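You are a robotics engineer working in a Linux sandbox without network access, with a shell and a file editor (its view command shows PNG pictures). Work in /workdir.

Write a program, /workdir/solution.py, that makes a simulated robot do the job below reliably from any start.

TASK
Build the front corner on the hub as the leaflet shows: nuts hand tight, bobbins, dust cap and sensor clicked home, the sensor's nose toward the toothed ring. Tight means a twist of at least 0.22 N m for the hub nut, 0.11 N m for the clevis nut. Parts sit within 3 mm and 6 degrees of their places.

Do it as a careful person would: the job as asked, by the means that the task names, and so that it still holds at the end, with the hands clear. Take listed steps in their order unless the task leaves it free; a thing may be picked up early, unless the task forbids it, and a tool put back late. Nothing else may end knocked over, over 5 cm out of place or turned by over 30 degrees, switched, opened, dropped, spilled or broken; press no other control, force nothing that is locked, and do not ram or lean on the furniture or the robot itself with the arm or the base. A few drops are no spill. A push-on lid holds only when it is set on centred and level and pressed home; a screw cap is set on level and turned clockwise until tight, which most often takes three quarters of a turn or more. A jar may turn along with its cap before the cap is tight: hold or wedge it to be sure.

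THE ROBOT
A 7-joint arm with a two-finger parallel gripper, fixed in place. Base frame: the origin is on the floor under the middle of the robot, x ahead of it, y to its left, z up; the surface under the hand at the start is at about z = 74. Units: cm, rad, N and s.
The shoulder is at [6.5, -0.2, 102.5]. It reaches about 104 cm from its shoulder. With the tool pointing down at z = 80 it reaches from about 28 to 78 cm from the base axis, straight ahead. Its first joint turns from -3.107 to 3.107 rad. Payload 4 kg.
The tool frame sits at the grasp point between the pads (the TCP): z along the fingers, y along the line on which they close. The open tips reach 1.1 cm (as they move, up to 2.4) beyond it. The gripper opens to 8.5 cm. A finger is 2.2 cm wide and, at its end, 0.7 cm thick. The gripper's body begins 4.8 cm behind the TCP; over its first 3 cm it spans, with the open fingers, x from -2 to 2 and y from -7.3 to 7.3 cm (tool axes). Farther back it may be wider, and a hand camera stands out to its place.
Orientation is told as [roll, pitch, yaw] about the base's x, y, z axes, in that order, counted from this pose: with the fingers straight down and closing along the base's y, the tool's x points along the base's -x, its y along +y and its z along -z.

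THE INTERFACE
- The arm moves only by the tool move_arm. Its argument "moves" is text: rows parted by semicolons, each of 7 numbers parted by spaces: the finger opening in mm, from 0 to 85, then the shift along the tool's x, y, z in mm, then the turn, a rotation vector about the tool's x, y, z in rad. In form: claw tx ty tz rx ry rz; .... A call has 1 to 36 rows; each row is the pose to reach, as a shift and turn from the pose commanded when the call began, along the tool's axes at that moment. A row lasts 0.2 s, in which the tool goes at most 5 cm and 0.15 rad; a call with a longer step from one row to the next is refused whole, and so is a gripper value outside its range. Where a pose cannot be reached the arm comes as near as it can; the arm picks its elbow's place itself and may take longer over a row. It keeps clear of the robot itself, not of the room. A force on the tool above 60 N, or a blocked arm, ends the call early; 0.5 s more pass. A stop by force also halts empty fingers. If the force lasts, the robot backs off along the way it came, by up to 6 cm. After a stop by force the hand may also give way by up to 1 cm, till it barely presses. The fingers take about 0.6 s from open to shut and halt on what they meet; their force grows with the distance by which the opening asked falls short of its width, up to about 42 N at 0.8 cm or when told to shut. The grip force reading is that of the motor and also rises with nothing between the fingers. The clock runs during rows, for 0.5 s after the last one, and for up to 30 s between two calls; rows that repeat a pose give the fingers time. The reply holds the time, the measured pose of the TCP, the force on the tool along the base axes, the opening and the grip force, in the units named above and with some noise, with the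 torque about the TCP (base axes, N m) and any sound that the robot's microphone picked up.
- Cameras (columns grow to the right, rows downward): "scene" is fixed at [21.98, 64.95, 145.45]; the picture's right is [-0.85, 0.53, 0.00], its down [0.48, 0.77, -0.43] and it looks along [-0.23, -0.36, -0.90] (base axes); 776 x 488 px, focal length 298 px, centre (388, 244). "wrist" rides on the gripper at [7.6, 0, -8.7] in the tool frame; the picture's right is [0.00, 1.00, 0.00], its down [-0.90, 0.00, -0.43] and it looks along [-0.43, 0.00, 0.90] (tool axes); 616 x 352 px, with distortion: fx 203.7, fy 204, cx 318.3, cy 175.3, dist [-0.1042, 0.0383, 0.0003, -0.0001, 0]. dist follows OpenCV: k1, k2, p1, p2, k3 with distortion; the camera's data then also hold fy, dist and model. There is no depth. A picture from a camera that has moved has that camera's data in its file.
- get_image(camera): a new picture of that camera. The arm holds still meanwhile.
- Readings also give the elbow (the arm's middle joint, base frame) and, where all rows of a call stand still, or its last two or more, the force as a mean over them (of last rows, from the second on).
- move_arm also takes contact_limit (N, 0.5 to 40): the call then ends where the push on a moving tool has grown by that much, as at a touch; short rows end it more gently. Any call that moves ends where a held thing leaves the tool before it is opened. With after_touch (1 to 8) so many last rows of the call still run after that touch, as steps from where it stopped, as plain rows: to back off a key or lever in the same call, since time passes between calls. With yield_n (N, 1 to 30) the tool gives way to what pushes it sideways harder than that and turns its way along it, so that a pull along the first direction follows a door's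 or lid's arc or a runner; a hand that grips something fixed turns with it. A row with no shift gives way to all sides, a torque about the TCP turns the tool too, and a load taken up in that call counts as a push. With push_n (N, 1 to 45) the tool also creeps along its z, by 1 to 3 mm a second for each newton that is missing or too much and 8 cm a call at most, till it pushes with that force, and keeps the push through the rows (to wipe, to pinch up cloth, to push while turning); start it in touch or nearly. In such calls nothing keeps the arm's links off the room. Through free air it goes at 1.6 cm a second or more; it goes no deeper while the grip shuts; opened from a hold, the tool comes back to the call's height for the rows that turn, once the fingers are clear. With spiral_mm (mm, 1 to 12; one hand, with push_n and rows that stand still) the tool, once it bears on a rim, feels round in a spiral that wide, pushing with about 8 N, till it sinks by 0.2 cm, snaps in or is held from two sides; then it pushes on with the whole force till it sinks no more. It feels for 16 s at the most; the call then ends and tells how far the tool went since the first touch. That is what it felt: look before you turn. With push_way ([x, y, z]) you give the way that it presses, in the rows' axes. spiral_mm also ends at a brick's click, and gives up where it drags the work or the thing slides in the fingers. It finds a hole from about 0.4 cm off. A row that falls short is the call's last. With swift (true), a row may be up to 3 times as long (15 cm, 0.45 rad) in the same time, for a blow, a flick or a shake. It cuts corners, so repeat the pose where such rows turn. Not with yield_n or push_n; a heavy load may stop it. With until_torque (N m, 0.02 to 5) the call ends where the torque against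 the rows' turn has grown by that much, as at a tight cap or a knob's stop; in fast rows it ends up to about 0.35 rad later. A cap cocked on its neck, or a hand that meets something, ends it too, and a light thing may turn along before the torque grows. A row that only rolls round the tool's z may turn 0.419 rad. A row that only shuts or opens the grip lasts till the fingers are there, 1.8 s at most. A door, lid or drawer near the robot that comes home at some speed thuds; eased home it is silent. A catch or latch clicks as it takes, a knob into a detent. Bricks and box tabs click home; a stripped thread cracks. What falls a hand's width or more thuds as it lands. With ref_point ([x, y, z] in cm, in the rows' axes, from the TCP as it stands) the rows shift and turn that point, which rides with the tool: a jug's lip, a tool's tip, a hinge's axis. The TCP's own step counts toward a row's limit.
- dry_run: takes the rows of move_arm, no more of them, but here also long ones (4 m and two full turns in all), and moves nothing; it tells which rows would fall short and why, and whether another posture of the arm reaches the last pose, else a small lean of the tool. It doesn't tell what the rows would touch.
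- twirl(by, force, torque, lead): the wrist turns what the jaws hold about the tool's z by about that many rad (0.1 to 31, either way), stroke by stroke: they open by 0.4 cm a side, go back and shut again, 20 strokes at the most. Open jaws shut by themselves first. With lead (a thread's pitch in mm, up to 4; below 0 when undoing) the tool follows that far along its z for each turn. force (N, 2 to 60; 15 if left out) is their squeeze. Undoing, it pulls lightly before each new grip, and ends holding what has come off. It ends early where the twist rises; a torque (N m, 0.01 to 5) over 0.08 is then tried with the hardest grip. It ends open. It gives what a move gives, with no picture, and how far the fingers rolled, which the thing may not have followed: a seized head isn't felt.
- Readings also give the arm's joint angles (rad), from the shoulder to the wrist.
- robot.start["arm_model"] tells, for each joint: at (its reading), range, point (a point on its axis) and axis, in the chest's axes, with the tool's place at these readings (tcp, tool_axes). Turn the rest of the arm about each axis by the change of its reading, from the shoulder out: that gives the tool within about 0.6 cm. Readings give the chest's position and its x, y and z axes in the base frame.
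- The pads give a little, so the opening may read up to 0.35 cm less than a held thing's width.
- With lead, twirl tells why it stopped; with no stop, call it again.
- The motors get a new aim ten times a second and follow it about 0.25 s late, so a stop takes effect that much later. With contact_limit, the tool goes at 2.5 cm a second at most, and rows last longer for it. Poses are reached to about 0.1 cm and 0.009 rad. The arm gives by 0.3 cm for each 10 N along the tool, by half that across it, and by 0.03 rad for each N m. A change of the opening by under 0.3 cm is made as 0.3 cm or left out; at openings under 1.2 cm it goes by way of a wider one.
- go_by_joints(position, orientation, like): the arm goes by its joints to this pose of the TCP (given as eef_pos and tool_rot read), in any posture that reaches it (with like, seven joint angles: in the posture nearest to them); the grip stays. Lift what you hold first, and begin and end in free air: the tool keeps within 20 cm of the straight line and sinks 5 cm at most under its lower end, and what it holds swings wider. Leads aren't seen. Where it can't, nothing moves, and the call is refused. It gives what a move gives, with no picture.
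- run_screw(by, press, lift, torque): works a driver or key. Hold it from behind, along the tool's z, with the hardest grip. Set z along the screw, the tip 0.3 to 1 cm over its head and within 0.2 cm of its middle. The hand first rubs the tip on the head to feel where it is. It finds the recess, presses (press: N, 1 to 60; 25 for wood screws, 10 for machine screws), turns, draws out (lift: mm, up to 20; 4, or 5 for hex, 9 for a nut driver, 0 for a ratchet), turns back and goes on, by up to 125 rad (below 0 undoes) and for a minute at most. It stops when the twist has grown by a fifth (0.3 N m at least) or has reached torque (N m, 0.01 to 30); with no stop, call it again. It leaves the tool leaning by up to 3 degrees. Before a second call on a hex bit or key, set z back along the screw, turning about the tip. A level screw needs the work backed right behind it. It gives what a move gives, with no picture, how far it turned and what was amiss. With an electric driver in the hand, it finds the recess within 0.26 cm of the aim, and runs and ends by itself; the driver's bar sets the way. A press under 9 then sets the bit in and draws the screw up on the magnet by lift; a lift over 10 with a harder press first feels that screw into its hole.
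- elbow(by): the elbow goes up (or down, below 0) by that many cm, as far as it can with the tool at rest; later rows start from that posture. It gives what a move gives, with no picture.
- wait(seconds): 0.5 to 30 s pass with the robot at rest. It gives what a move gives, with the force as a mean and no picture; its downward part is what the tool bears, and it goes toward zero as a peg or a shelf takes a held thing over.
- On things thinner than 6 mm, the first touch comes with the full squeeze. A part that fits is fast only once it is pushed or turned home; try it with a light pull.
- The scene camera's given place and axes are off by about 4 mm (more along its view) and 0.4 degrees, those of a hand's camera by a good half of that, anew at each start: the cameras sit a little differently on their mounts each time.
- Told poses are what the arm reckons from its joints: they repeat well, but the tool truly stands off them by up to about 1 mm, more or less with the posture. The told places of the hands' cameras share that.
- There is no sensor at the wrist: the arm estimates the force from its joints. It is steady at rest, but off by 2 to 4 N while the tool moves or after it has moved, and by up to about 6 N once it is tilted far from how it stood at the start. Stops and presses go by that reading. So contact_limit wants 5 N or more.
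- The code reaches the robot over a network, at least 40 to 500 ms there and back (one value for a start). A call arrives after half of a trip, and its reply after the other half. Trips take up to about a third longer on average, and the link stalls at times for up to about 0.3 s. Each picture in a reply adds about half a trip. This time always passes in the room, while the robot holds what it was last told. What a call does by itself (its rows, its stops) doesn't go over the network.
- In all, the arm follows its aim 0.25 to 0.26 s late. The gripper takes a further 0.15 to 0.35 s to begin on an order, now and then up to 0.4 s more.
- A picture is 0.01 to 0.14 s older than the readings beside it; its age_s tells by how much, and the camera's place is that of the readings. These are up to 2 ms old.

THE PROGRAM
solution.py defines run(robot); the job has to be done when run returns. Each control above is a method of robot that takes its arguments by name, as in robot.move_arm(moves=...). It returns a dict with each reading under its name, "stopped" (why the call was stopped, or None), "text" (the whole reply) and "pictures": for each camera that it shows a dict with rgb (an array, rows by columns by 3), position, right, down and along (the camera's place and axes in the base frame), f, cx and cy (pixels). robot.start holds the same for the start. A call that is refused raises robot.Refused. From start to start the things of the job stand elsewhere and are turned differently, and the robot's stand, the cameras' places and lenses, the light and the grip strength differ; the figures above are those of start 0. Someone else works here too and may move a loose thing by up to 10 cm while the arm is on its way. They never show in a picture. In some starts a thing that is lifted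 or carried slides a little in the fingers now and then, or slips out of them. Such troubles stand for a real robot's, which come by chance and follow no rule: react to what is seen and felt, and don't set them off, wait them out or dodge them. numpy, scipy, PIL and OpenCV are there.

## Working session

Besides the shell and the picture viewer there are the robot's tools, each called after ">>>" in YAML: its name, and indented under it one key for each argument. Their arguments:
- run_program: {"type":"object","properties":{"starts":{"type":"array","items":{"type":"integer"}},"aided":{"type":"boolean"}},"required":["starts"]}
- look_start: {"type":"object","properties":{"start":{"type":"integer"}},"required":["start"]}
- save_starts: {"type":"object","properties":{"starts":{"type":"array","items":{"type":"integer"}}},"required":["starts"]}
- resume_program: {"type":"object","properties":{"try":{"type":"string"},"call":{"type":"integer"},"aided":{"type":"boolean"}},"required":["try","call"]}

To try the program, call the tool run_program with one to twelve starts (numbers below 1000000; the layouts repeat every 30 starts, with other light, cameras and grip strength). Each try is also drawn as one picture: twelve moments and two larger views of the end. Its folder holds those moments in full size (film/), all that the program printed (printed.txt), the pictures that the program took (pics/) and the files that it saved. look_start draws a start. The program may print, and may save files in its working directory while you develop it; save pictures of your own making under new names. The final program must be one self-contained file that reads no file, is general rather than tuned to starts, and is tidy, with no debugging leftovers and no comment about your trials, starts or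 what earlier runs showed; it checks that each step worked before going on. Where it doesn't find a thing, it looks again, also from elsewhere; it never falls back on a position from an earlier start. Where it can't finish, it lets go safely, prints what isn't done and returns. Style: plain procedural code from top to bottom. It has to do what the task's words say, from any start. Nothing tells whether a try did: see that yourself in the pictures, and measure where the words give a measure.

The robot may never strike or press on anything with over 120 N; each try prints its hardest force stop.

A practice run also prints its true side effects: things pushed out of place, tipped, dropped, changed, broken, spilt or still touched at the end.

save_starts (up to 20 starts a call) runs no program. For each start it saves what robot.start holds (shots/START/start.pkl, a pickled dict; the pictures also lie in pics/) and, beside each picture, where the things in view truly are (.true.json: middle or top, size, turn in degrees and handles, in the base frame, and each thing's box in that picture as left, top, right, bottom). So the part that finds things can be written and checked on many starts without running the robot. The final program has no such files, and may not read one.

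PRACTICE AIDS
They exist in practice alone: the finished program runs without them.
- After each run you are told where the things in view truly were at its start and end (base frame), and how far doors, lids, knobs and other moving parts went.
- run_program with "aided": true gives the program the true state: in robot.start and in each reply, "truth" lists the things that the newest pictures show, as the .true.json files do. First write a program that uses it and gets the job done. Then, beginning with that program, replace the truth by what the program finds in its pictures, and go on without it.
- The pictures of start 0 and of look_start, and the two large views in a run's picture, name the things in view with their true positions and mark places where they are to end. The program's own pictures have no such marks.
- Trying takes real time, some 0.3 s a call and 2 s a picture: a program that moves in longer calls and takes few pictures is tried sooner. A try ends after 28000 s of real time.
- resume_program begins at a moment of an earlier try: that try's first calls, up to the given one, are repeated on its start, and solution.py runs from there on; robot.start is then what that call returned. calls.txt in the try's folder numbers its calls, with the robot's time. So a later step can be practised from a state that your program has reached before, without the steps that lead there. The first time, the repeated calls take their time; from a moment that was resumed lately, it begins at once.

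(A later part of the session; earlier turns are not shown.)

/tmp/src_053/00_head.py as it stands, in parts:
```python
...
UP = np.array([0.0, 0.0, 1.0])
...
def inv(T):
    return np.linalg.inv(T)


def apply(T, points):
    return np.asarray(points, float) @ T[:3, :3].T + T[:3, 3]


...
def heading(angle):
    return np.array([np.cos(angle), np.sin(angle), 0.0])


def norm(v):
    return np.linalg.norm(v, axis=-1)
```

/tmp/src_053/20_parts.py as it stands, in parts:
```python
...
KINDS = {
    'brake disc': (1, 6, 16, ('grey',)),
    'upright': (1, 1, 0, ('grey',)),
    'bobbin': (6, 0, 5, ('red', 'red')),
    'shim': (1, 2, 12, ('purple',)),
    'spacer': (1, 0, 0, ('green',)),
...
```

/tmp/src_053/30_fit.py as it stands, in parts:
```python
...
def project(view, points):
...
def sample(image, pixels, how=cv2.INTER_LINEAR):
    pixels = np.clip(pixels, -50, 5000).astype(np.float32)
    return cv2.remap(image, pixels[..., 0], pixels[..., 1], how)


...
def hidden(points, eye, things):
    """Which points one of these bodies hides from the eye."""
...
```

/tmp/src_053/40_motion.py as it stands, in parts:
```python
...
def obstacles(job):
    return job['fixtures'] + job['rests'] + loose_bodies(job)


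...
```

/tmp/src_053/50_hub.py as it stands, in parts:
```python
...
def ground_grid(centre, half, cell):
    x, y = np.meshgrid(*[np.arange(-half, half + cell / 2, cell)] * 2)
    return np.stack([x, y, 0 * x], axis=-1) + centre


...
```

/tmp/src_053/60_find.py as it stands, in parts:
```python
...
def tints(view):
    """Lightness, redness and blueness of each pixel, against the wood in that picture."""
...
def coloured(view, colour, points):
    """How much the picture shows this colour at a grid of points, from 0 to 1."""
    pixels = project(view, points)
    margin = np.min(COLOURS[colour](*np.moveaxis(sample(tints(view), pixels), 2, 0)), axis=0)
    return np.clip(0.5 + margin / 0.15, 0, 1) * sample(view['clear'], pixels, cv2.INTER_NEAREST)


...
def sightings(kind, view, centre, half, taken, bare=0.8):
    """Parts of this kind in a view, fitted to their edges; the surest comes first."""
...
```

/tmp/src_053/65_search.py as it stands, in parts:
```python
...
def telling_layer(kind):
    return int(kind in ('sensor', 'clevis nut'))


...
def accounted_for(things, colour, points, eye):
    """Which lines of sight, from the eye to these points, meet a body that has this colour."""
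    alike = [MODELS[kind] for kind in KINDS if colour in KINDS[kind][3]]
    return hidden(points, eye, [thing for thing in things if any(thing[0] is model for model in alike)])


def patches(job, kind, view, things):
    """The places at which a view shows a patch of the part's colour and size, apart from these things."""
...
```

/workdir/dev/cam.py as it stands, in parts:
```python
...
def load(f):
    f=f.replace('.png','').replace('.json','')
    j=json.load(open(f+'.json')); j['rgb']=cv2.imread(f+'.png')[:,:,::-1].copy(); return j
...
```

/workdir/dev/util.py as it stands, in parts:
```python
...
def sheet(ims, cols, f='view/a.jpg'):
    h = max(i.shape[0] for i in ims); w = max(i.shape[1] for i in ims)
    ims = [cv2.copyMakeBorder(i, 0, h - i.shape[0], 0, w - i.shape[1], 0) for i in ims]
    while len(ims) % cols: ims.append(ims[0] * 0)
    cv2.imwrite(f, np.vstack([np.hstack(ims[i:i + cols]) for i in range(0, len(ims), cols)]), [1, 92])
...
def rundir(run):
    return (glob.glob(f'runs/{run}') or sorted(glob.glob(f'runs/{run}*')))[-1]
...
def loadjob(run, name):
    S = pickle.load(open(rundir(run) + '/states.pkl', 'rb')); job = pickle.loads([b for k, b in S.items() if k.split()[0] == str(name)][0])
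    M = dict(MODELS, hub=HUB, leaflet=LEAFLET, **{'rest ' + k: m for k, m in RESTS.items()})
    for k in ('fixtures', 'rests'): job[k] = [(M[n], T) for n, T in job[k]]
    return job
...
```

```bash
cd /workdir && ./G 053_start146 280 400 200 | head -120; cat P; cat dev/env.py; cat dev/t20.py
```

```text
RES bearing 1.0 [ 0.25 0.03 -1.41] lean 0.001 yaw 0.0 colour 1.0
== 12 toothed ring: resume at call 280 real 766
 plan toothed ring 3.1 lean 0.0
 #281 t=577 drive<travel p=150.3,-137.8,76.9 w=0.20 F=-0.6,0.1,-0.3 M=-0.18,-0.04,0.09 o=72.5 g=0 q=0.5,1.9,-0.5,0.7,0.6 
 close toothed ring [(0.77, array([-0.84, 0.68, -0.33, 0. , -0. , 0. ])), (0.02, array([-106.12, -39.49, -0.05, -0. , -0. , -0.17]))]
 plan toothed ring 1.0 lean 0.0
 #283 t=579 drive<move p=149.5,-138.4,57.0 w=0.20 F=-0.8,0.6,-0.5 M=-0.24,0.03,0.10 o=72.5 g=0 q=0.5,2.0,-0.5,0.7,0.7 
 #284 t=581 drive<move p=149.1,-137.6,43.6 w=0.20 F=-0.6,0.1,-0.1 M=0.04,-0.14,0.06 o=72.5 g=0 q=0.5,2.0,-0.5,0.6,0.7 
 #285 t=583 lower<take p=149.9,-137.9,21.9 w=0.20 F=-1.1,-0.3,0.4 M=-0.23,-0.29,0.23 o=72.5 g=0 q=0.4,2.0,-0.5,0.6,0.7 
 miss [ 0.67 -0.3 0.08 3.52 2.65 1.31]
 #286 t=585 set_claw<close_on p=149.9,-137.7,22.2 w=0.20 F=-1.2,0.1,0.5 M=-0.28,-0.33,0.21 o=54.7 g=32 q=0.4,2.0,-0.5,0.6,0.7 
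 #287 t=588 drive<travel p=45.8,-41.2,160.5 w=-0.01 F=0.2,-0.1,-0.9 M=-0.06,-0.16,0.07 o=0.0 g=0 q=0.6,1.6,-0.4,1.1,0.3 stopped in row 11: the held thing left the tool; 
SETBACK the toothed ring slipped out of the fingers
 #289 t=590 set_claw<regroup p=45.6,-41.2,160.5 w=-0.01 F=-1.1,-0.4,0.2 M=0.02,-0.32,0.00 o=7.9 g=0 q=0.6,1.6,-0.4,1.1,0.3 
 #290 t=592 drive<move p=45.4,-41.6,190.5 w=-0.01 F=-1.6,0.3,-0.8 M=-0.18,-0.25,-0.06 o=7.9 g=0 q=0.6,1.5,-0.3,1.1,0.3 
 #291 t=594 drive<travel p=-106.7,-62.5,131.2 w=-0.31 F=0.5,-0.1,0.6 M=-0.01,0.31,0.06 o=85.2 g=0 q=0.6,1.9,-0.4,0.6,0.0 
 #293 t=597 drive<travel p=45.1,-135.3,131.3 w=-0.00 F=-1.1,-1.3,0.9 M=0.01,-0.18,-0.02 o=85.2 g=0 q=0.5,2.2,-0.4,0.4,0.4 
 #295 t=600 drive<travel p=198.0,-66.1,131.1 w=0.31 F=-0.3,-0.4,0.6 M=-0.11,0.11,-0.12 o=85.2 g=0 q=0.4,1.9,-0.5,0.6,0.8 
 #297 t=606 drive<travel p=-109.8,-43.8,236.7 w=-0.24 F=0.6,-0.7,-0.7 M=0.12,0.18,-0.15 o=85.2 g=0 q=0.5,1.4,-0.3,1.2,-0.0 
 #299 t=609 drive<travel p=16.4,-92.7,237.9 w=0.00 F=-1.1,-0.1,-0.8 M=0.04,-0.17,-0.01 o=85.2 g=0 q=0.6,1.7,-0.2,1.1,0.2 
 #301 t=612 drive<travel p=134.4,-30.1,236.7 w=0.24 F=-0.3,-0.0,-0.4 M=-0.33,-0.11,-0.15 o=85.2 g=0 q=0.6,1.4,-0.3,1.2,0.5 
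 spill 0.13
 edges 0.24 [-0.76 -0.65 -0.09]
NOTE examine toothed ring -0.27 at [-14. 59. 127.] [-0.76 -0.65 -0. ] over 99.6
 #303 t=619 drive<travel p=-143.8,-49.1,195.3 w=-0.24 F=0.4,0.1,-0.0 M=0.02,0.04,0.13 o=85.2 g=0 q=0.5,1.5,-0.3,1.1,0.0 
 #305 t=622 drive<travel p=-15.0,-90.0,195.6 w=0.00 F=-0.6,-0.0,-0.4 M=-0.11,-0.01,-0.01 o=85.2 g=0 q=0.5,1.7,-0.3,1.0,0.3 
 #307 t=625 drive<travel p=98.6,-18.3,194.5 w=0.24 F=-0.6,-1.0,0.1 M=-0.13,-0.14,-0.06 o=85.2 g=0 q=0.5,1.5,-0.3,1.1,0.5 
 spill 0.17
 edges 0.37 [ 0.7 -0.66 0.25]
NOTE examine toothed ring -0.43 at [ 2. -3. 96.] [ 0.7 -0.66 0.25] over 68.2
 #309 t=632 drive<travel p=-210.3,-172.0,192.8 w=-0.61 F=-0.0,1.0,-1.0 M=-0.18,0.16,-0.04 o=85.2 g=0 q=0.4,1.8,-0.1,0.8,-0.6 
 #311 t=636 drive<move p=120.4,-172.0,192.7 w=0.21 F=-0.4,-0.1,-0.8 M=-0.13,0.06,0.02 o=85.2 g=0 q=0.5,2.1,-0.2,0.8,0.4 
 #313 t=639 drive<move p=450.1,-172.1,193.6 w=0.84 F=-1.1,-0.6,0.2 M=-0.05,-0.19,-0.11 o=85.2 g=0 q=0.5,1.4,-0.5,1.1,1.2 
 #315 t=642 drive<move p=450.1,50.0,219.1 w=0.61 F=-1.0,-0.1,-0.5 M=-0.13,0.04,-0.20 o=85.2 g=0 q=0.4,1.0,-0.7,1.1,1.0 
 #317 t=646 drive<move p=119.6,50.0,220.7 w=0.13 F=0.8,-0.4,-0.9 M=0.05,0.16,-0.03 o=85.2 g=0 q=0.5,1.7,-0.5,0.7,0.6 
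 #319 t=650 drive<move p=-209.9,50.2,219.4 w=-0.41 F=1.0,-0.7,-1.3 M=0.13,0.23,0.13 o=85.2 g=0 q=0.7,1.4,-0.4,0.8,-0.2 
 #321 t=658 drive<travel p=111.7,-113.5,104.3 w=-0.29 F=-0.6,-0.1,0.3 M=-0.06,-0.10,0.00 o=85.2 g=0 q=0.7,1.9,-0.5,0.7,0.2 
 #323 t=661 drive<travel p=197.3,-216.8,104.4 w=0.00 F=0.6,0.6,-0.3 M=-0.22,0.28,-0.01 o=85.2 g=0 q=0.7,2.2,-0.5,0.6,0.5 
 #325 t=664 drive<travel p=331.8,-219.8,103.4 w=0.29 F=-0.8,-0.9,-0.1 M=-0.16,-0.24,-0.10 o=85.2 g=0 q=0.6,1.9,-0.5,0.7,0.8 
 spill 0.09
 edges 0.35 [-0.39 -0.9 0.18]
NOTE examine toothed ring -0.76 at [ 230. -150. -25.] [-0.4 -0.92 0. ] over -53.0
 #327 t=673 drive<travel p=-197.7,-39.4,147.7 w=-0.23 F=-1.7,0.3,-0.9 M=-0.04,-0.29,0.04 o=85.2 g=0 q=0.5,1.4,-0.4,1.1,0.0 
 #329 t=675 drive<travel p=-65.9,-68.3,148.3 w=0.00 F=-1.1,-0.1,-0.2 M=-0.42,-0.25,-0.10 o=85.2 g=0 q=0.5,1.7,-0.3,0.9,0.3 
 #331 t=678 drive<travel p=39.6,13.2,161.0 w=0.23 F=-1.4,0.6,-0.9 M=-0.22,-0.25,-0.07 o=85.2 g=0 q=0.5,1.4,-0.4,1.1,0.5 
 spill 0.25
 edges 0.31 [ 0.87 -0.49 0.05]
NOTE examine toothed ring 0.08 at [-60. 41. 39.] [ 0.87 -0.49 0. ] over 10.9
 #333 t=687 drive<travel p=-121.9,-78.2,182.8 w=-0.25 F=-0.4,1.0,-1.0 M=-0.14,-0.06,-0.22 o=85.2 g=0 q=0.6,1.6,-0.3,1.0,0.0 
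 #335 t=690 drive<travel p=3.7,-124.0,182.5 w=-0.00 F=-2.0,-0.3,-0.8 M=-0.20,-0.16,0.02 o=85.2 g=0 q=0.6,1.9,-0.3,0.9,0.3 
 #337 t=692 drive<travel p=120.4,-56.2,182.3 w=0.25 F=-0.3,-0.6,-0.5 M=-0.04,-0.06,-0.03 o=85.2 g=0 q=0.6,1.6,-0.4,1.0,0.6 
 spill 0.08
 edges 0.35 [-0.57 0.7 0.43]
NOTE examine toothed ring 0.53 at [19. -9. 87.] [-0.57 0.7 0.43] over 59.6
 plan toothed ring inf lean None
NOTE retrieve 122.1 tilt 0.0 wrist 0.63 width 56
 #339 t=702 drive<travel p=18.1,-7.4,167.1 w=0.63 F=0.4,0.6,-0.7 M=0.03,0.23,0.01 o=72.5 g=0 q=0.4,1.4,-0.3,1.1,0.9 
 #340 t=703 lower<feel_down_to p=18.1,-7.5,162.6 w=0.63 F=-1.6,-0.6,-0.7 M=0.04,-0.29,0.14 o=72.5 g=0 q=0.4,1.4,-0.3,1.1,0.9 
 #341 t=706 lower<retrieve p=17.8,-7.2,112.5 w=0.63 F=-1.0,-0.7,1.3 M=0.02,-0.11,0.02 o=72.5 g=0 q=0.4,1.5,-0.3,1.0,0.9 stopped in row 7: touch
 miss [ 0.16 0.16 10.26 -1.91 1.26 -0.13]
SETBACK the fingers met something on their way to the toothed ring
 #343 t=708 set_claw<regroup p=17.9,-7.1,112.5 w=0.63 F=-0.8,0.1,-0.2 M=-0.03,-0.06,0.03 o=80.4 g=0 q=0.4,1.5,-0.3,1.0,0.9 
 #344 t=710 drive<move p=18.1,-6.8,142.4 w=0.63 F=-0.5,-0.6,-1.1 M=-0.05,-0.09,-0.21 o=80.4 g=0 q=0.4,1.4,-0.3,1.1,0.9 
 #345 t=713 drive<travel p=-118.8,-41.6,198.4 w=-0.23 F=-1.2,0.1,-0.1 M=0.01,-0.18,-0.12 o=85.2 g=0 q=0.6,1.5,-0.3,1.1,0.0 
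 #347 t=715 drive<travel p=6.6,-89.0,198.4 w=0.00 F=-1.4,-0.3,1.1 M=-0.11,-0.08,0.00 o=85.2 g=0 q=0.6,1.7,-0.3,1.0,0.3 
 #349 t=718 drive<travel p=124.0,-22.9,198.9 w=0.24 F=-1.6,-0.1,-0.3 M=-0.17,-0.13,0.00 o=85.2 g=0 q=0.6,1.5,-0.4,1.1,0.5 
RES toothed ring 0.31 [ 0.56 0.38 -1.42] lean 0.036 yaw -0.004 colour 0.54
 #351 t=722 drive<travel p=-128.8,-40.1,145.7 w=-0.30 F=-0.2,-0.2,0.0 M=0.15,0.01,-0.04 o=85.2 g=0 q=0.6,1.8,-0.4,0.7,0.0 
 #353 t=726 drive<travel p=25.2,-106.3,131.4 w=-0.01 F=-0.7,-0.4,-0.6 M=-0.10,-0.03,-0.12 o=85.2 g=0 q=0.5,2.1,-0.5,0.5,0.4 
 #355 t=728 drive<travel p=174.8,-29.4,131.4 w=0.29 F=-0.3,-1.0,-0.5 M=-0.10,-0.11,0.00 o=85.2 g=0 q=0.4,1.8,-0.5,0.7,0.8 
 #357 t=735 drive<travel p=-111.6,-36.7,237.7 w=-0.23 F=-0.5,0.2,-0.9 M=0.01,-0.06,-0.02 o=85.2 g=0 q=0.6,1.4,-0.3,1.2,0.0 
 #359 t=738 drive<travel p=12.9,-85.7,238.1 w=-0.00 F=-0.3,0.1,-0.4 M=-0.30,0.06,-0.08 o=85.2 g=0 q=0.6,1.6,-0.3,1.1,0.2 
 #361 t=740 drive<travel p=131.6,-21.8,238.0 w=0.24 F=-0.8,-0.4,0.3 M=-0.07,-0.07,0.02 o=85.2 g=0 q=0.6,1.4,-0.3,1.2,0.5 
 spill 0.29
 edges 0.0 [ 0.65 -0.67 0.35]
NOTE examine toothed ring 0.0 at [-1. -4. 68.] [ 0.65 -0.67 0.35] over 40.1
 #363 t=748 drive<travel p=-96.5,-62.6,179.2 w=-0.25 F=-1.3,0.4,0.2 M=-0.19,-0.23,-0.05 o=85.2 g=0 q=0.6,1.6,-0.3,1.0,0.0 
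 #365 t=751 drive<travel p=27.3,-114.5,179.5 w=0.00 F=-1.5,0.1,-0.6 M=-0.22,-0.12,0.02 o=85.2 g=0 q=0.6,1.9,-0.3,0.9,0.3 
 #367 t=754 drive<travel p=147.0,-53.6,179.3 w=0.25 F=-1.1,0.2,-0.5 M=-0.16,-0.22,-0.12 o=85.2 g=0 q=0.6,1.6,-0.4,1.0,0.6 
 spill 0.01
 edges 0.35 [-0.9 -0.35 0.25]
NOTE examine toothed ring 0.75 at [ 6. 21. 105.] [-0.9 -0.35 0.25] over 76.5
 plan toothed ring inf lean None
NOTE retrieve 3.0 tilt 0.0 wrist 1.87 width 56
 #369 t=765 drive<travel p=3.2,20.5,184.9 w=1.87 F=0.2,1.6,-0.3 M=-0.33,-0.08,0.01 o=72.5 g=0 q=0.1,1.3,-0.1,1.2,1.9 
 #370 t=766 lower<feel_down_to p=2.9,20.9,179.0 w=1.87 F=-0.1,1.8,-0.3 M=-0.34,-0.01,0.04 o=72.5 g=0 q=0.1,1.3,-0.1,1.2,1.9 
 #371 t=769 lower<retrieve p=3.4,20.6,119.9 w=1.87 F=0.8,0.3,-0.4 M=-0.12,0.13,0.16 o=72.5 g=0 q=0.1,1.3,-0.1,1.0,1.9 
 miss [ 0.07 0.37 0.42 -3.59 0.6 2.06]
 #372 t=771 set_claw<close_on p=9.7,4.0,125.7 w=1.88 F=0.2,-8.0,5.6 M=-0.13,0.05,0.12 o=30.0 g=31 q=0.1,1.4,-0.1,1.0,1.9 stopped in row 2: the held thing left the tool; 
SETBACK the fingers did not close well on the toothed ring
 #374 t=774 set_claw<regroup p=9.7,4.0,125.7 w=1.88 F=-1.8,1.0,0.6 M=-0.25,-0.04,-0.11 o=37.6 g=0 q=0.1,1.4,-0.1,1.0,1.9 
 #375 t=776 drive<move p=8.6,8.2,154.0 w=1.88 F=-0.2,0.8,-1.8 M=-0.18,-0.02,-0.08 o=37.6 g=0 q=0.1,1.3,-0.1,1.1,1.9 
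 #376 t=781 drive<travel p=-119.5,-41.2,199.0 w=-0.24 F=-0.2,0.4,0.1 M=-0.28,-0.04,-0.06 o=85.2 g=0 q=0.6,1.5,-0.3,1.1,0.0 
 #378 t=783 drive<travel p=7.5,-88.3,199.0 w=0.00 F=-0.4,1.3,-1.7 M=-0.45,0.02,-0.17 o=85.2 g=0 q=0.6,1.7,-0.3,1.0,0.3 
 #380 t=786 drive<travel p=123.7,-22.5,198.3 w=0.24 F=-2.5,-0.6,0.5 M=-0.10,-0.42,0.04 o=85.2 g=0 q=0.6,1.5,-0.4,1.1,0.5 
RES toothed ring 0.32 [ 0.24 0.44 -0.98] lean 0.021 yaw -0.011 colour 0.5
 #382 t=790 drive<travel p=-140.9,-9.1,149.0 w=-0.27 F=-0.3,1.6,-0.0 M=-0.32,0.09,0.07 o=85.2 g=0 q=0.6,1.6,-0.4,0.7,0.0 
 #384 t=794 drive<travel p=15.6,-70.1,131.2 w=0.00 F=-0.7,-1.1,-1.0 M=-0.02,-0.08,-0.04 o=85.2 g=0 q=0.5,2.0,-0.5,0.5,0.4 
 #386 t=796 drive<travel p=163.9,7.6,132.0 w=0.28 F=-0.1,-0.1,-1.4 M=-0.10,0.14,0.01 o=85.2 g=0 q=0.4,1.7,-0.5,0.7,0.7 
 #388 t=803 drive<travel p=-107.0,-34.5,211.8 w=-0.24 F=-1.3,1.6,-0.9 M=-0.30,-0.30,0.11 o=85.2 g=0 q=0.6,1.4,-0.3,1.2,0.0 
 #390 t=806 drive<travel p=19.1,-86.5,211.6 w=0.01 F=-0.7,-0.7,0.0 M=-0.15,-0.01,-0.02 o=85.2 g=0 q=0.6,1.7,-0.3,1.0,0.3 
 #392 t=808 drive<travel p=136.8,-23.3,211.9 w=0.23 F=-1.1,0.3,0.3 M=-0.13,-0.04,0.11 o=85.2 g=0 q=0.6,1.4,-0.4,1.2,0.5 
 spill 0.14
 edges 0.4 [ 0.07 -0.98 0.17]
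NOTE examine toothed ring -0.37 at [ 2. -9. 103.] [ 0.07 -1. 0. ] over 74.7
 #394 t=816 drive<travel p=-182.3,-49.8,148.9 w=-0.23 F=-0.4,0.4,0.8 M=-0.18,-0.06,0.06 o=85.2 g=0 q=0.5,1.5,-0.4,1.0,0.0 
 #396 t=819 drive<travel p=-50.9,-81.4,149.2 w=-0.00 F=-1.1,-0.5,-1.3 M=-0.19,-0.11,-0.15 o=85.2 g=0 q=0.5,1.8,-0.3,0.9,0.3 
 #398 t=822 drive<travel p=57.4,-1.2,160.2 w=0.23 F=-0.8,-0.2,0.9 M=-0.33,-0.02,0.02 o=85.2 g=0 q=0.5,1.5,-0.4,1.0,0.5 
 spill 0.18
 edges 0.35 [-0.89 0.44 0.09]
NOTE examine toothed ring 0.17 at [-62. 44. 47.] [-0.9 0.44 0. ] over 19.4
 #400 t=832 drive<travel p=-350.2,-173.3,193.7 w=-0.82 F=0.0,-0.6,0.5 M=0.19,0.06,0.05 o=85.2 g=0 q=0.1,1.5,0.1,1.0,-0.9 
#!/bin/bash
# P run_start a b : picture numbers between calls
grep picture runs/$1/log.txt | awk -v a=$2 -v b=$3 '{n=substr($1,2)+0; if (n>=a && n<=b) printf "%s=%s:%s ", $1, $3, substr($4,1,8)} END {print ""}'
import glob
for _f in sorted(glob.glob('src/*.py')): exec(compile(''.join(l if not l.rstrip().endswith('# DEV') else '\n' for l in open(_f)), _f, 'exec'))
exec(open('dev/util.py').read())
# python dev/t20.py run:idx ... : crops round the last fit, with the colour masks
exec(open('dev/env.py').read())
C={}; ims=[]
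for a in sys.argv[1:]:
    r,i=a.split(':'); C[r]=C.get(r) or pickle.load(open(rundir(r)+'/views.pkl','rb')); v=C[r][int(i)]
    v=dict(v,image=cv2.imdecode(v['image'],-1).astype(np.float32),clear=cv2.imdecode(v['clear'],-1))
    k,T=v['fits'][-1]; grid=ground_grid(middle_of(k,T),20,0.2)
    im=np.clip(sample(v['image'],project(v,grid)),0,255).astype(np.uint8)[:,:,::-1]
    eye=v['camera'][:3,3]; P=grid.reshape(-1,3); W=(eye-P)/norm(eye-P)[:,None]
    hit=pierces(MODELS[k],apply(inv(T),P),W@T[:3,:3],-300,300,[0,1]).reshape(grid.shape[:2])
    m=np.dstack([hit*160.]+[coloured(v,c,grid)*255 for c in KINDS[k][3]]).astype(np.uint8)
    ims+=[im.copy(),m]
sheet(ims,6)
```

```bash
cd /workdir && ./P 053_start146 287 330; cat dev/util.py; cat dev/m.py; cat dev/devlog.py; cat dev/t18.py
```

```text
#288=63:persist #292=64:look_aro #294=65:look_aro #296=66:look_aro #298=67:look_aro #300=68:look_aro #302=69:look_aro #304=70:look_aro #306=71:look_aro #308=72:look_aro #310=73:survey<l #312=74:survey<l #314=75:survey<l #316=76:survey<l #318=77:survey<l #320=78:survey<l #322=79:look_aro #324=80:look_aro #326=81:look_aro #328=82:look_aro #330=83:look_aro 
import pickle, sys, glob
np.set_printoptions(suppress=True, linewidth=200, precision=2)
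NOM = np.eye(4); _s, _c = 0.43077, 0.90246
NOM[:3, :3] = np.array([[0, 1, 0], [-_c, 0, -_s], [-_s, 0, _c]]).T; NOM[:3, 3] = (75.8, 0, -86.5)
def mkview(p, mount=None, off=0):
    T = np.eye(4); T[:3, :3] = Rotation.from_matrix(np.c_[p['right'], p['down'], p['along']]).as_matrix(); T[:3, 3] = np.array(p['position']) * 10 - off
    v = dict(told=T, tool=T @ inv(NOM), camera=T if mount is None else T @ mount, image=p['rgb'].astype(np.float32), focal=np.array([p['f'], p['fy']]), centre=np.array([p['cx'], p['cy']]), dist=np.array(p['dist']), tag=p.get('tag'), opening=p['width'] * 10)
    v['clear'] = clear_of_hand(v, p['width'] * 10)
    return v
def overlay(v, items, sc=3, size=None, others=()):
    px = [project(v, apply(T, m['points'][showing(m, T, v, others)])) for m, T in items]
    allp = np.vstack(px) if px and sum(map(len, px)) else np.array([[318., 175]])
    c = (allp.min(0) + allp.max(0)) / 2
    if size is None: size = ((allp.max(0) - allp.min(0) + 20) * sc).astype(int)
    if sc is None: sc = min(6, min(np.array(size) / (allp.max(0) - allp.min(0) + 24)))
    M = np.array([[sc, 0, size[0] / 2 - c[0] * sc], [0, sc, size[1] / 2 - c[1] * sc]])
    im = cv2.warpAffine(np.clip(v['image'], 0, 255).astype(np.uint8)[:, :, ::-1].copy(), M, tuple(int(s) for s in size), flags=cv2.INTER_CUBIC)
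    for k, q in enumerate(px):
        for u in q: cv2.circle(im, tuple(np.rint((u * sc + M[:, 2]) * 16).astype(int)), 10, ((0, 255, 0), (255, 255, 0), (255, 0, 255))[k % 3], -1, cv2.LINE_AA, 4)
    return im
def sheet(ims, cols, f='view/a.jpg'):
    h = max(i.shape[0] for i in ims); w = max(i.shape[1] for i in ims)
    ims = [cv2.copyMakeBorder(i, 0, h - i.shape[0], 0, w - i.shape[1], 0) for i in ims]
    while len(ims) % cols: ims.append(ims[0] * 0)
    cv2.imwrite(f, np.vstack([np.hstack(ims[i:i + cols]) for i in range(0, len(ims), cols)]), [1, 92])
def loadviews(run):
    V = pickle.load(open(rundir(run) + '/views.pkl', 'rb'))
    for v in V: v['image'] = cv2.imdecode(v['image'], -1).astype(np.float32); v['clear'] = cv2.imdecode(v['clear'], -1)
    return V
def dbg(*a): print(*a)
import re, json
KIND = {'floating brake disc': 'brake disc', 'seal ring': 'seal ring', 'wheel bearing': 'bearing', 'bearing spacer': 'spacer', 'front upright': 'upright', 'toothed speed ring': 'toothed ring', 'camber shim': 'shim', 'ball joint clevis': 'clevis', 'drive bobbin': 'bobbin', 'hub nut': 'hub nut', 'dust cap': 'dust cap', 'speed sensor': 'sensor', 'clevis nut': 'clevis nut'}
def hubof(run):
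    line = [l for l in open(rundir(run) + '/log.txt') if l.startswith('hub')][0]
    n = [float(x) for x in re.findall(r'-?\d+\.?\d*', line)]
    return flat(*n[:3], np.radians(n[3]))
def truth(s):
    out = {}
    for f in glob.glob(f'shots/{s % 30}/pics/*.true.json'):
        for t in json.load(open(f))['things']:
            out[(t['name'], tuple(t['centre']))] = t
    res = []
    for t in out.values():
        k = KIND.get(t['name'], t['name'])
        res.append((k, flat(t['centre'][0] * 10, t['centre'][1] * 10, t['foot_top_z'][0] * 10, np.radians(t['yaw'])) @ flat({'upright': -13, 'clevis': 15.4, 'sensor': 3.3}.get(k, 0))))
    return res

def rundir(run):
    return (glob.glob(f'runs/{run}') or sorted(glob.glob(f'runs/{run}*')))[-1]
SURVEYS = ['008_start0'] + [f'009_start{s}' for s in (3,5,8,9,10,11,23,24,25,27,28,29)]
def loadjob(run, name):
    S = pickle.load(open(rundir(run) + '/states.pkl', 'rb')); job = pickle.loads([b for k, b in S.items() if k.split()[0] == str(name)][0])
    M = dict(MODELS, hub=HUB, leaflet=LEAFLET, **{'rest ' + k: m for k, m in RESTS.items()})
    for k in ('fixtures', 'rests'): job[k] = [(M[n], T) for n, T in job[k]]
    return job
def withdev(*files):
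    for f in files: exec(compile(open(f).read(), f, 'exec'), globals())
# python dev/m.py cols scale run:idx[:x0,y0,x1,y1] ... : pictures of several runs
exec(open('dev/env.py').read())
C={}; ims=[]; sc=float(sys.argv[2])
for a in sys.argv[3:]:
    r,i,*b=a.split(':'); C[r]=C.get(r) or pickle.load(open(rundir(r)+'/views.pkl','rb')); v=C[r][int(i)]
    im=cv2.imdecode(v['image'],-1)[:,:,::-1]; k=sc
    if b: x0,y0,x1,y1=map(int,b[0].split(',')); im=im[y0:y1,x0:x1]; k=min(616*sc/(x1-x0),352*sc/(y1-y0))
    im=cv2.resize(im,None,fx=k,fy=k,interpolation=cv2.INTER_CUBIC).copy()
    cv2.putText(im,f"{r} {i} {v['tag']}",(4,14),0,0.45,(0,255,255),1,cv2.LINE_AA); ims.append(im)
sheet(ims,int(sys.argv[1]))
import pickle, sys, os, time, base64
np.set_printoptions(suppress=True, linewidth=220, precision=2, legacy='1.25')
T0 = time.time(); KEPT = []; LOG = open('log.txt', 'w'); CALLS = [0]; STATES = {}
def dbg(*a): print(*a, file=LOG, flush=True)
def where():
    f = sys._getframe(2); names = []
    while f and f.f_code.co_name != 'run' and len(names) < 6:
        names.append(f.f_code.co_name); f = f.f_back
    return '<'.join([n for n in names if n not in ('note', 'send', 'look')][:2])
def log(job, r):
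    known = ('clock', 'eef_pos', 'tool_rot', 'wrist_force', 'ft_torque', 'width', 'grip_force', 'joint', 'elbow:', 'chest', 'mean force')
    extra = ' | '.join(l for l in r['text'].split('\n') if not l.startswith(known))
    extra = extra.replace("the force on the tool changed by as much as was asked; the commanded pose now lies on the row's line, as far along as the tool got", 'touch')
    H = inv(job['hub']) if 'hub' in job else pose()
    f = lambda v, n=1: ','.join(f'{x:.{n}f}' for x in v)
    dbg(f"  #{CALLS[0]} t={r['clock']:.0f} {where()} p={f(apply(H, job['tool'][:3, 3]))} w={wrist_turn(job['tool']):.2f} F={f(H[:3, :3] @ r['wrist_force'])} M={f(H[:3, :3] @ r['ft_torque'], 2)} o={r['width'] * 10:.1f} g={r['grip_force']:.0f} q={f(r['joint angles'][2:])} {extra}")
    CALLS[0] += 1
def keep(job, view):
    dbg(f"  #{CALLS[0]} picture {len(KEPT)} {where()}"); CALLS[0] += 1
    view['tag'] = where(); view['fits'] = []; KEPT.append(view)
    if len(KEPT) > 14: KEPT[-15] = packed(KEPT[-15])
def packed(v):
    return v if v['image'].ndim < 3 else {k: (cv2.imencode('.png', x.astype(np.uint8))[1] if k in ('image', 'clear') else x) for k, x in v.items() if k != 'tints'}
def dump(job=None):
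    out = [packed(v) for v in KEPT]
    pickle.dump(out, open('views.pkl', 'wb')); pickle.dump(STATES, open('states.pkl', 'wb'))
def named():
    return dict(MODELS, hub=HUB, leaflet=LEAFLET, **{'rest ' + k: m for k, m in RESTS.items()})
def snap(job, name, **extra):
    ids = {id(m): k for k, m in named().items()}
    s = {k: v for k, v in job.items() if k not in ('robot', 'reply')}
    for k in ('fixtures', 'rests'): s[k] = [(ids[id(m)], T) for m, T in s[k]]
    s.update(extra); s['calls'] = CALLS[0]
    STATES[name] = pickle.dumps(s); dbg(f'== {name}: resume at call {CALLS[0] - 1} real {time.time() - T0:.0f}')
    return int(name.split()[0]) >= globals().get('STOP', 99)
def restore(robot, blob):
    job = pickle.loads(base64.b64decode(blob)); job['robot'] = robot; aim = job['aim']; CALLS[0] = job['calls'] - 1
    for k in ('fixtures', 'rests'): job[k] = [(named()[n], T) for n, T in job[k]]
    note(job, robot.start)
    for p in job['loose']: p['listed'] = True
    if norm((aim - job['tool'])[:3, 3]) < 1: job['aim'] = aim
    return job
_prepare = prepare
def prepare(job):
    if 'BLOB' not in globals(): return _prepare(job)
    job.update(restore(job['robot'], BLOB)); job['to do'] = STEPS[len(STEPS) - len(job['to do']):]
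_run = run
def run(robot):
    try: _run(robot)
    except Setback as e:
        import traceback; dbg(traceback.format_exc()); print('SETBACK', e)
    finally: dump()
# replays every examine of a run offline
exec(open('dev/env.py').read()); withdev('src/65_search.py','src/60_find.py')
for r in sys.argv[2:]:
    R=pickle.load(open(rundir(r)+'/views.pkl','rb')); pics=[]; done=[]
    def V(i): return dict(R[i],image=cv2.imdecode(R[i]['image'],-1).astype(np.float32),clear=cv2.imdecode(R[i]['clear'],-1))
    for l in open(rundir(r)+'/log.txt'):
        if l.startswith('== '): job=loadjob(r,l.split()[1]); k=job['to do'][0]['kind']; L=[p for p in job['loose'] if p['kind']==k][:1]; job['loose']=[p for p in job['loose'] if not any(p is q for q in L)]
        if m:=re.search(r'picture (\d+)',l): pics.append(int(m[1]))
        if l.startswith('NOTE examine') and re.search(sys.argv[1],l):
            at=np.array([float(x) for x in re.search(r'at \[(.*?)\]',l)[1].split()])
            if sum(norm(at-d)<5 for d in done)>0: continue
            done.append(at); out=[]
            def dbg(*a): out.append(a)
            views=[V(i) for i in pics[-3:]]; examine(job,k,views,apply(job['hub'],at)+(0,0,4))
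            e=out[-1]; g=lambda n:[a[1] for a in out if a[0].strip()==n][0]
            print(k,'|',r.replace('_start',':'),pics[-3],'was',re.search(r'(-?\d\.\d+) at',l)[1],'now',e[2],'spill',g('spill'),'edges',g('edges'),*e[4].astype(int),'z',round(e[5][2],1),flush=True)
```

```bash
cd /workdir && python3 dev/m.py 2 1.2 053_start146:64 053_start146:65 053_start146:66 053_start146:74
```

```text
(no output)
```

View /workdir/view/a.jpg

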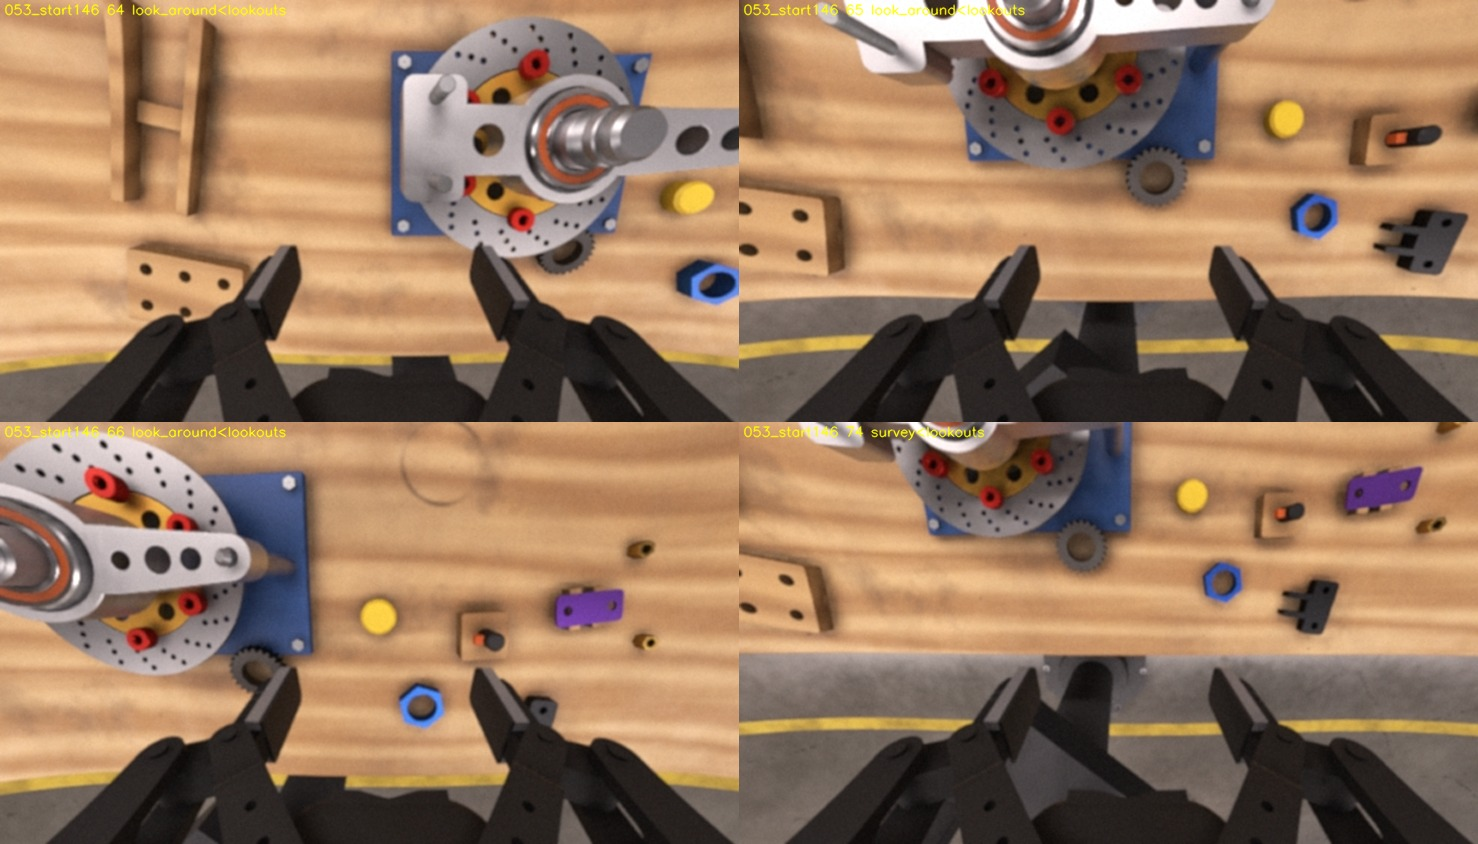

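```bash
cd /workdir && cat > dev/t21.py <<'EOF'
# python dev/t21.py run step idx... : replays the search for patches
exec(open('dev/env.py').read())
r=sys.argv[1]; R=pickle.load(open(rundir(r)+'/views.pkl','rb'))
def V(i): return dict(R[i],image=cv2.imdecode(R[i]['image'],-1).astype(np.float32),clear=cv2.imdecode(R[i]['clear'],-1))
job=loadjob(r,sys.argv[2]); k=job['to do'][0]['kind']; L=[p for p in job['loose'] if p['kind']==k][:1]; job['loose']=[p for p in job['loose'] if not any(p is q for q in L)]
H=inv(job['hub']); things=obstacles(job); ims=[]
for i in map(int,sys.argv[3:]):
    v=V(i); colour=KINDS[k][3][telling_layer(k)]
    print(i,[(apply(H,p).round().tolist(),round(f,2)) for p,f in patches(job,k,v,things)])
    below = v['camera'][:3, 3] * (1, 1, 0) + (job['bench'] + KINDS[k][2]) * UP
    print('   sight',[(round(s,2),apply(H,T[:3,3]).round().tolist()) for s,T in sightings(k,v,below,200,things)])
    grid=ground_grid(job['hub'][:3,3],200,1)
    im=np.clip(sample(v['image'],project(v,grid)),0,255).astype(np.uint8)[:,:,::-1]
    m=coloured(v,colour,grid); eye=v['camera'][:3,3]
    kn=accounted_for(things,colour,grid.reshape(-1,3),eye).reshape(m.shape)
    hd=hidden(grid.reshape(-1,3),eye,things).reshape(m.shape)
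    ims+=[im.copy(),np.dstack([hd*120,m*255,kn*200]).astype(np.uint8)]
sheet(ims,4)
EOF
python3 dev/t21.py 053_start146 12 64 65 66 74
```

```text
64 [([-97.0, -2.0, 84.0], 0.05), ([-82.0, -31.0, 102.0], 0.52), ([-26.0, -2.0, 98.0], 0.44), ([-8.0, 12.0, 110.0], 0.28), ([-7.0, -22.0, 106.0], 0.24), ([6.0, 18.0, 106.0], 0.68), ([10.0, -4.0, 140.0], 0.88), ([52.0, -61.0, 52.0], 0.39), ([217.0, -127.0, 10.0], 0.34)]
   sight []
65 [([-77.0, -22.0, 108.0], 0.13), ([12.0, -24.0, 102.0], 0.45), ([230.0, -133.0, 6.0], 0.42), ([237.0, -137.0, 6.0], 0.76)]
   sight [(np.float64(0.4), [76.0, -100.0, 0.0])]
66 [([13.0, -2.0, 108.0], 0.53), ([22.0, 11.0, 104.0], 0.37), ([24.0, 24.0, 82.0], 0.16), ([15.0, -20.0, 104.0], 0.25), ([11.0, -34.0, 82.0], 0.29), ([235.0, -137.0, 6.0], 0.85)]
   sight []
74 [([-69.0, -81.0, 15.0], 0.19), ([219.0, -131.0, 17.0], 0.27), ([236.0, -137.0, 7.0], 0.86)]
   sight [(np.float64(0.44), [74.0, -99.0, 0.0])]
```

View /workdir/view/a.jpg

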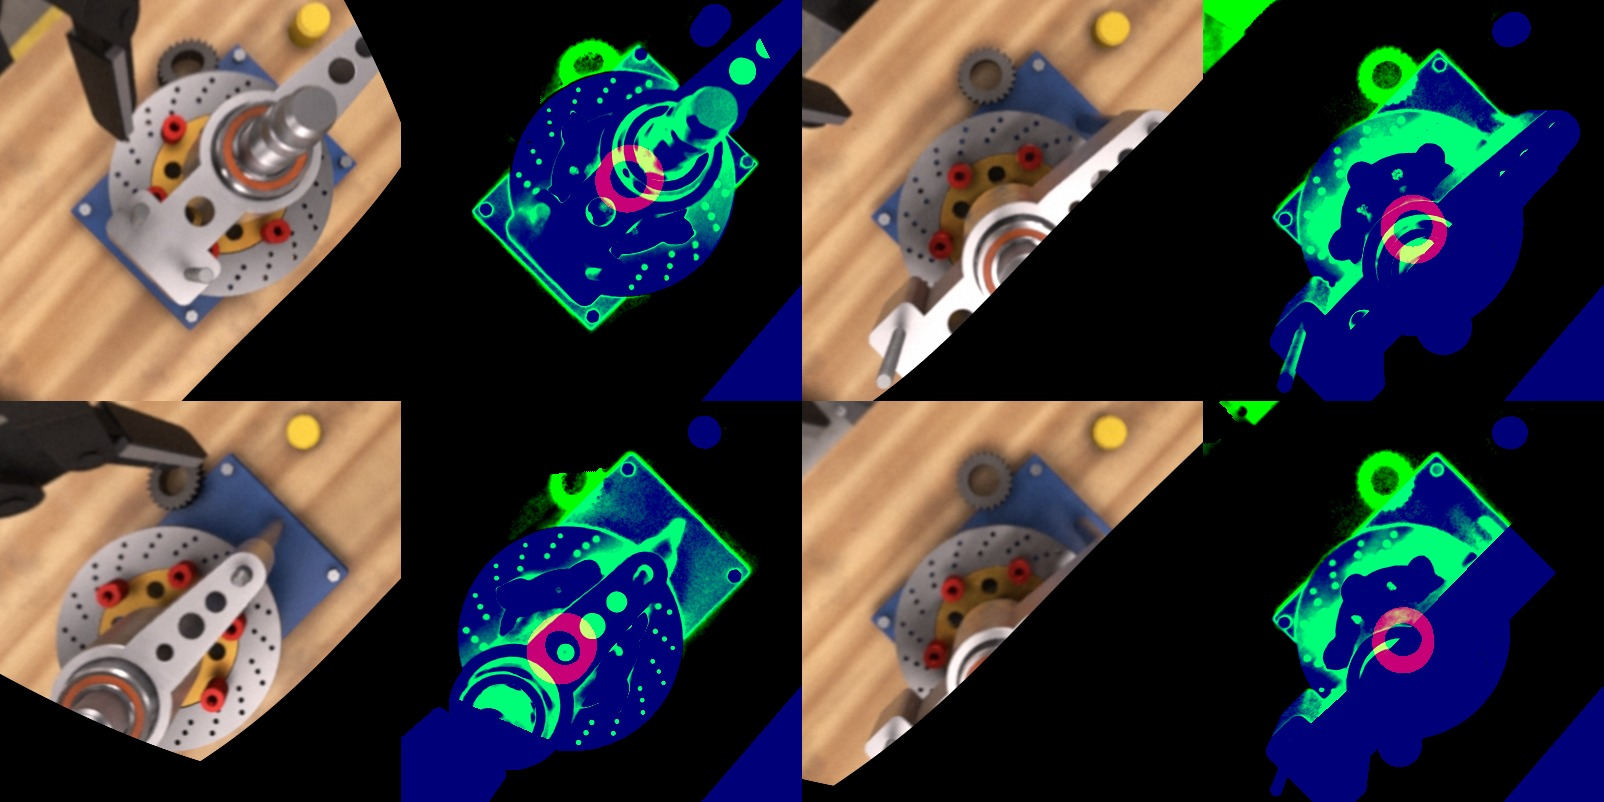

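```bash
cd /workdir && cat > /tmp/q1.py <<'EOF'
exec(open('dev/env.py').read())
# tints of black parts in the survey pictures / close looks, over many runs
import glob
for r in sorted(glob.glob('runs/053_start*'))+sorted(glob.glob('runs/045_start*')):
    r=r[5:]; R=pickle.load(open(rundir(r)+'/views.pkl','rb'))
    def V(i): return dict(R[i],image=cv2.imdecode(R[i]['image'],-1).astype(np.float32),clear=cv2.imdecode(R[i]['clear'],-1))
    job=loadjob(r,0); S=[i for i,v in enumerate(R) if v['tag'].startswith('survey')][:6]; out=[]
    for k,pts in (('toothed ring',[20*heading(a)+9.8*UP for a in range(12)]),('seal ring',[20*heading(a)+6.8*UP for a in range(12)]),('clevis',[(x,y,11.5) for x in (-8,0,8) for y in (-10,0,10)])):
        T=[p['pose'] for p in job['loose'] if p['kind']==k][0]; vals=[]
        for i in S:
            v=V(i); px=project(v,apply(T,pts))[None]
            if sample(v['clear'],px,cv2.INTER_NEAREST).all() and norm((v['camera']-T)[:2,3])<250: vals.append(np.median(sample(tints(v),px)[0],0))
        out.append(np.mean(vals,0).round(2))
    print(r,*out)
r='053_start146'; R=pickle.load(open(rundir(r)+'/views.pkl','rb')); job=loadjob(r,12)
for i in (64,65,66,74):
    v=V(i)
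    for n,pts in (('ring',[np.array([74,-98,14])+20*heading(a) for a in range(12)]),('disc shade',[(65*np.cos(a),65*np.sin(a),46) for a in np.arange(-0.9,-0.3,0.05)]),('plate',[(100,y,8.6) for y in range(-60,-20,4)]),('plate edge',[(x,-83,4) for x in range(105,125,2)])):
        print(i,n,np.median(sample(tints(v),project(v,apply(job['hub'],pts))[None])[0],0).round(2),end=' | ')
    print()
EOF
python3 /tmp/q1.py
```

```text
053_start130 [-0.7  -0.16  0.29] [-0.96 -0.17  0.31] [-1.3  -0.21  0.34]
053_start131 [-0.7  -0.16  0.27] [-1.01 -0.18  0.29] [-1.06 -0.21  0.35]
053_start140 [-0.73 -0.18  0.28] [-1.03 -0.19  0.3 ] [-1.24 -0.23  0.36]
053_start145 [-0.68 -0.17  0.28] [-1.   -0.19  0.3 ] [-1.34 -0.22  0.35]
053_start146 [-0.79 -0.16  0.28] [-0.94 -0.17  0.28] [-1.14 -0.22  0.37]
053_start148 [-0.79 -0.17  0.29] [-1.   -0.19  0.31] [-0.99 -0.23  0.36]
053_start149 [-0.58 -0.16  0.28] [-1.01 -0.19  0.3 ] [-1.24 -0.22  0.34]
053_start150 [-0.81 -0.16  0.28] [-0.99 -0.17  0.3 ] [-1.33 -0.19  0.37]
045_start102 [-0.56 -0.17  0.3 ] [-0.92 -0.18  0.3 ] [-1.14 -0.23  0.37]
045_start103 [-0.81 -0.17  0.28] [-1.02 -0.19  0.3 ] [-1.39 -0.22  0.35]
045_start104 [-0.8  -0.17  0.29] [-1.05 -0.2   0.31] [-1.53 -0.21  0.35]
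045_start105 [-0.59 -0.15  0.28] [-0.92 -0.15  0.29] [-1.36 -0.19  0.34]
045_start106 [-0.52 -0.16  0.28] [-0.94 -0.18  0.3 ] [-1.29 -0.23  0.35]
045_start107 [-0.73 -0.17  0.29] [-0.94 -0.19  0.3 ] [-1.24 -0.23  0.36]
045_start108 [-0.83 -0.15  0.29] [-1.   -0.17  0.31] [-1.17 -0.21  0.35]
045_start109 [-0.68 -0.17  0.29] [-0.95 -0.2   0.3 ] [-1.23 -0.22  0.36]
045_start92 [-0.8  -0.18  0.28] [-0.99 -0.19  0.31] [-1.47 -0.22  0.36]
045_start94 [-0.64 -0.15  0.29] [-0.97 -0.17  0.3 ] [-1.08 -0.2   0.36]
045_start96 [-0.75 -0.15  0.27] [-0.97 -0.16  0.29] [-1.22 -0.19  0.35]
045_start97 [-0.66 -0.18  0.3 ] [-0.99 -0.2   0.31] [-1.43 -0.23  0.37]
64 ring [-0.59 -0.17  0.28] | 64 disc shade [-0.12 -0.19  0.31] | 64 plate [-0.12 -0.19  0.31] | 64 plate edge [-0.54 -0.19  0.45] | 
65 ring [-0.57 -0.16  0.28] | 65 disc shade [-0.81 -0.16  0.3 ] | 65 plate [-0.85 -0.5   0.72] | 65 plate edge [-0.69 -0.07  0.29] | 
66 ring [-0.68 -0.16  0.28] | 66 disc shade [-0.49 -0.12  0.31] | 66 plate [-0.72 -0.5   0.69] | 66 plate edge [-0.58 -0.2   0.49] | 
74 ring [-0.56 -0.16  0.29] | 74 disc shade [-0.93 -0.13  0.3 ] | 74 plate [-0.83 -0.55  0.73] | 74 plate edge [-0.8  -0.11  0.35] | 
```

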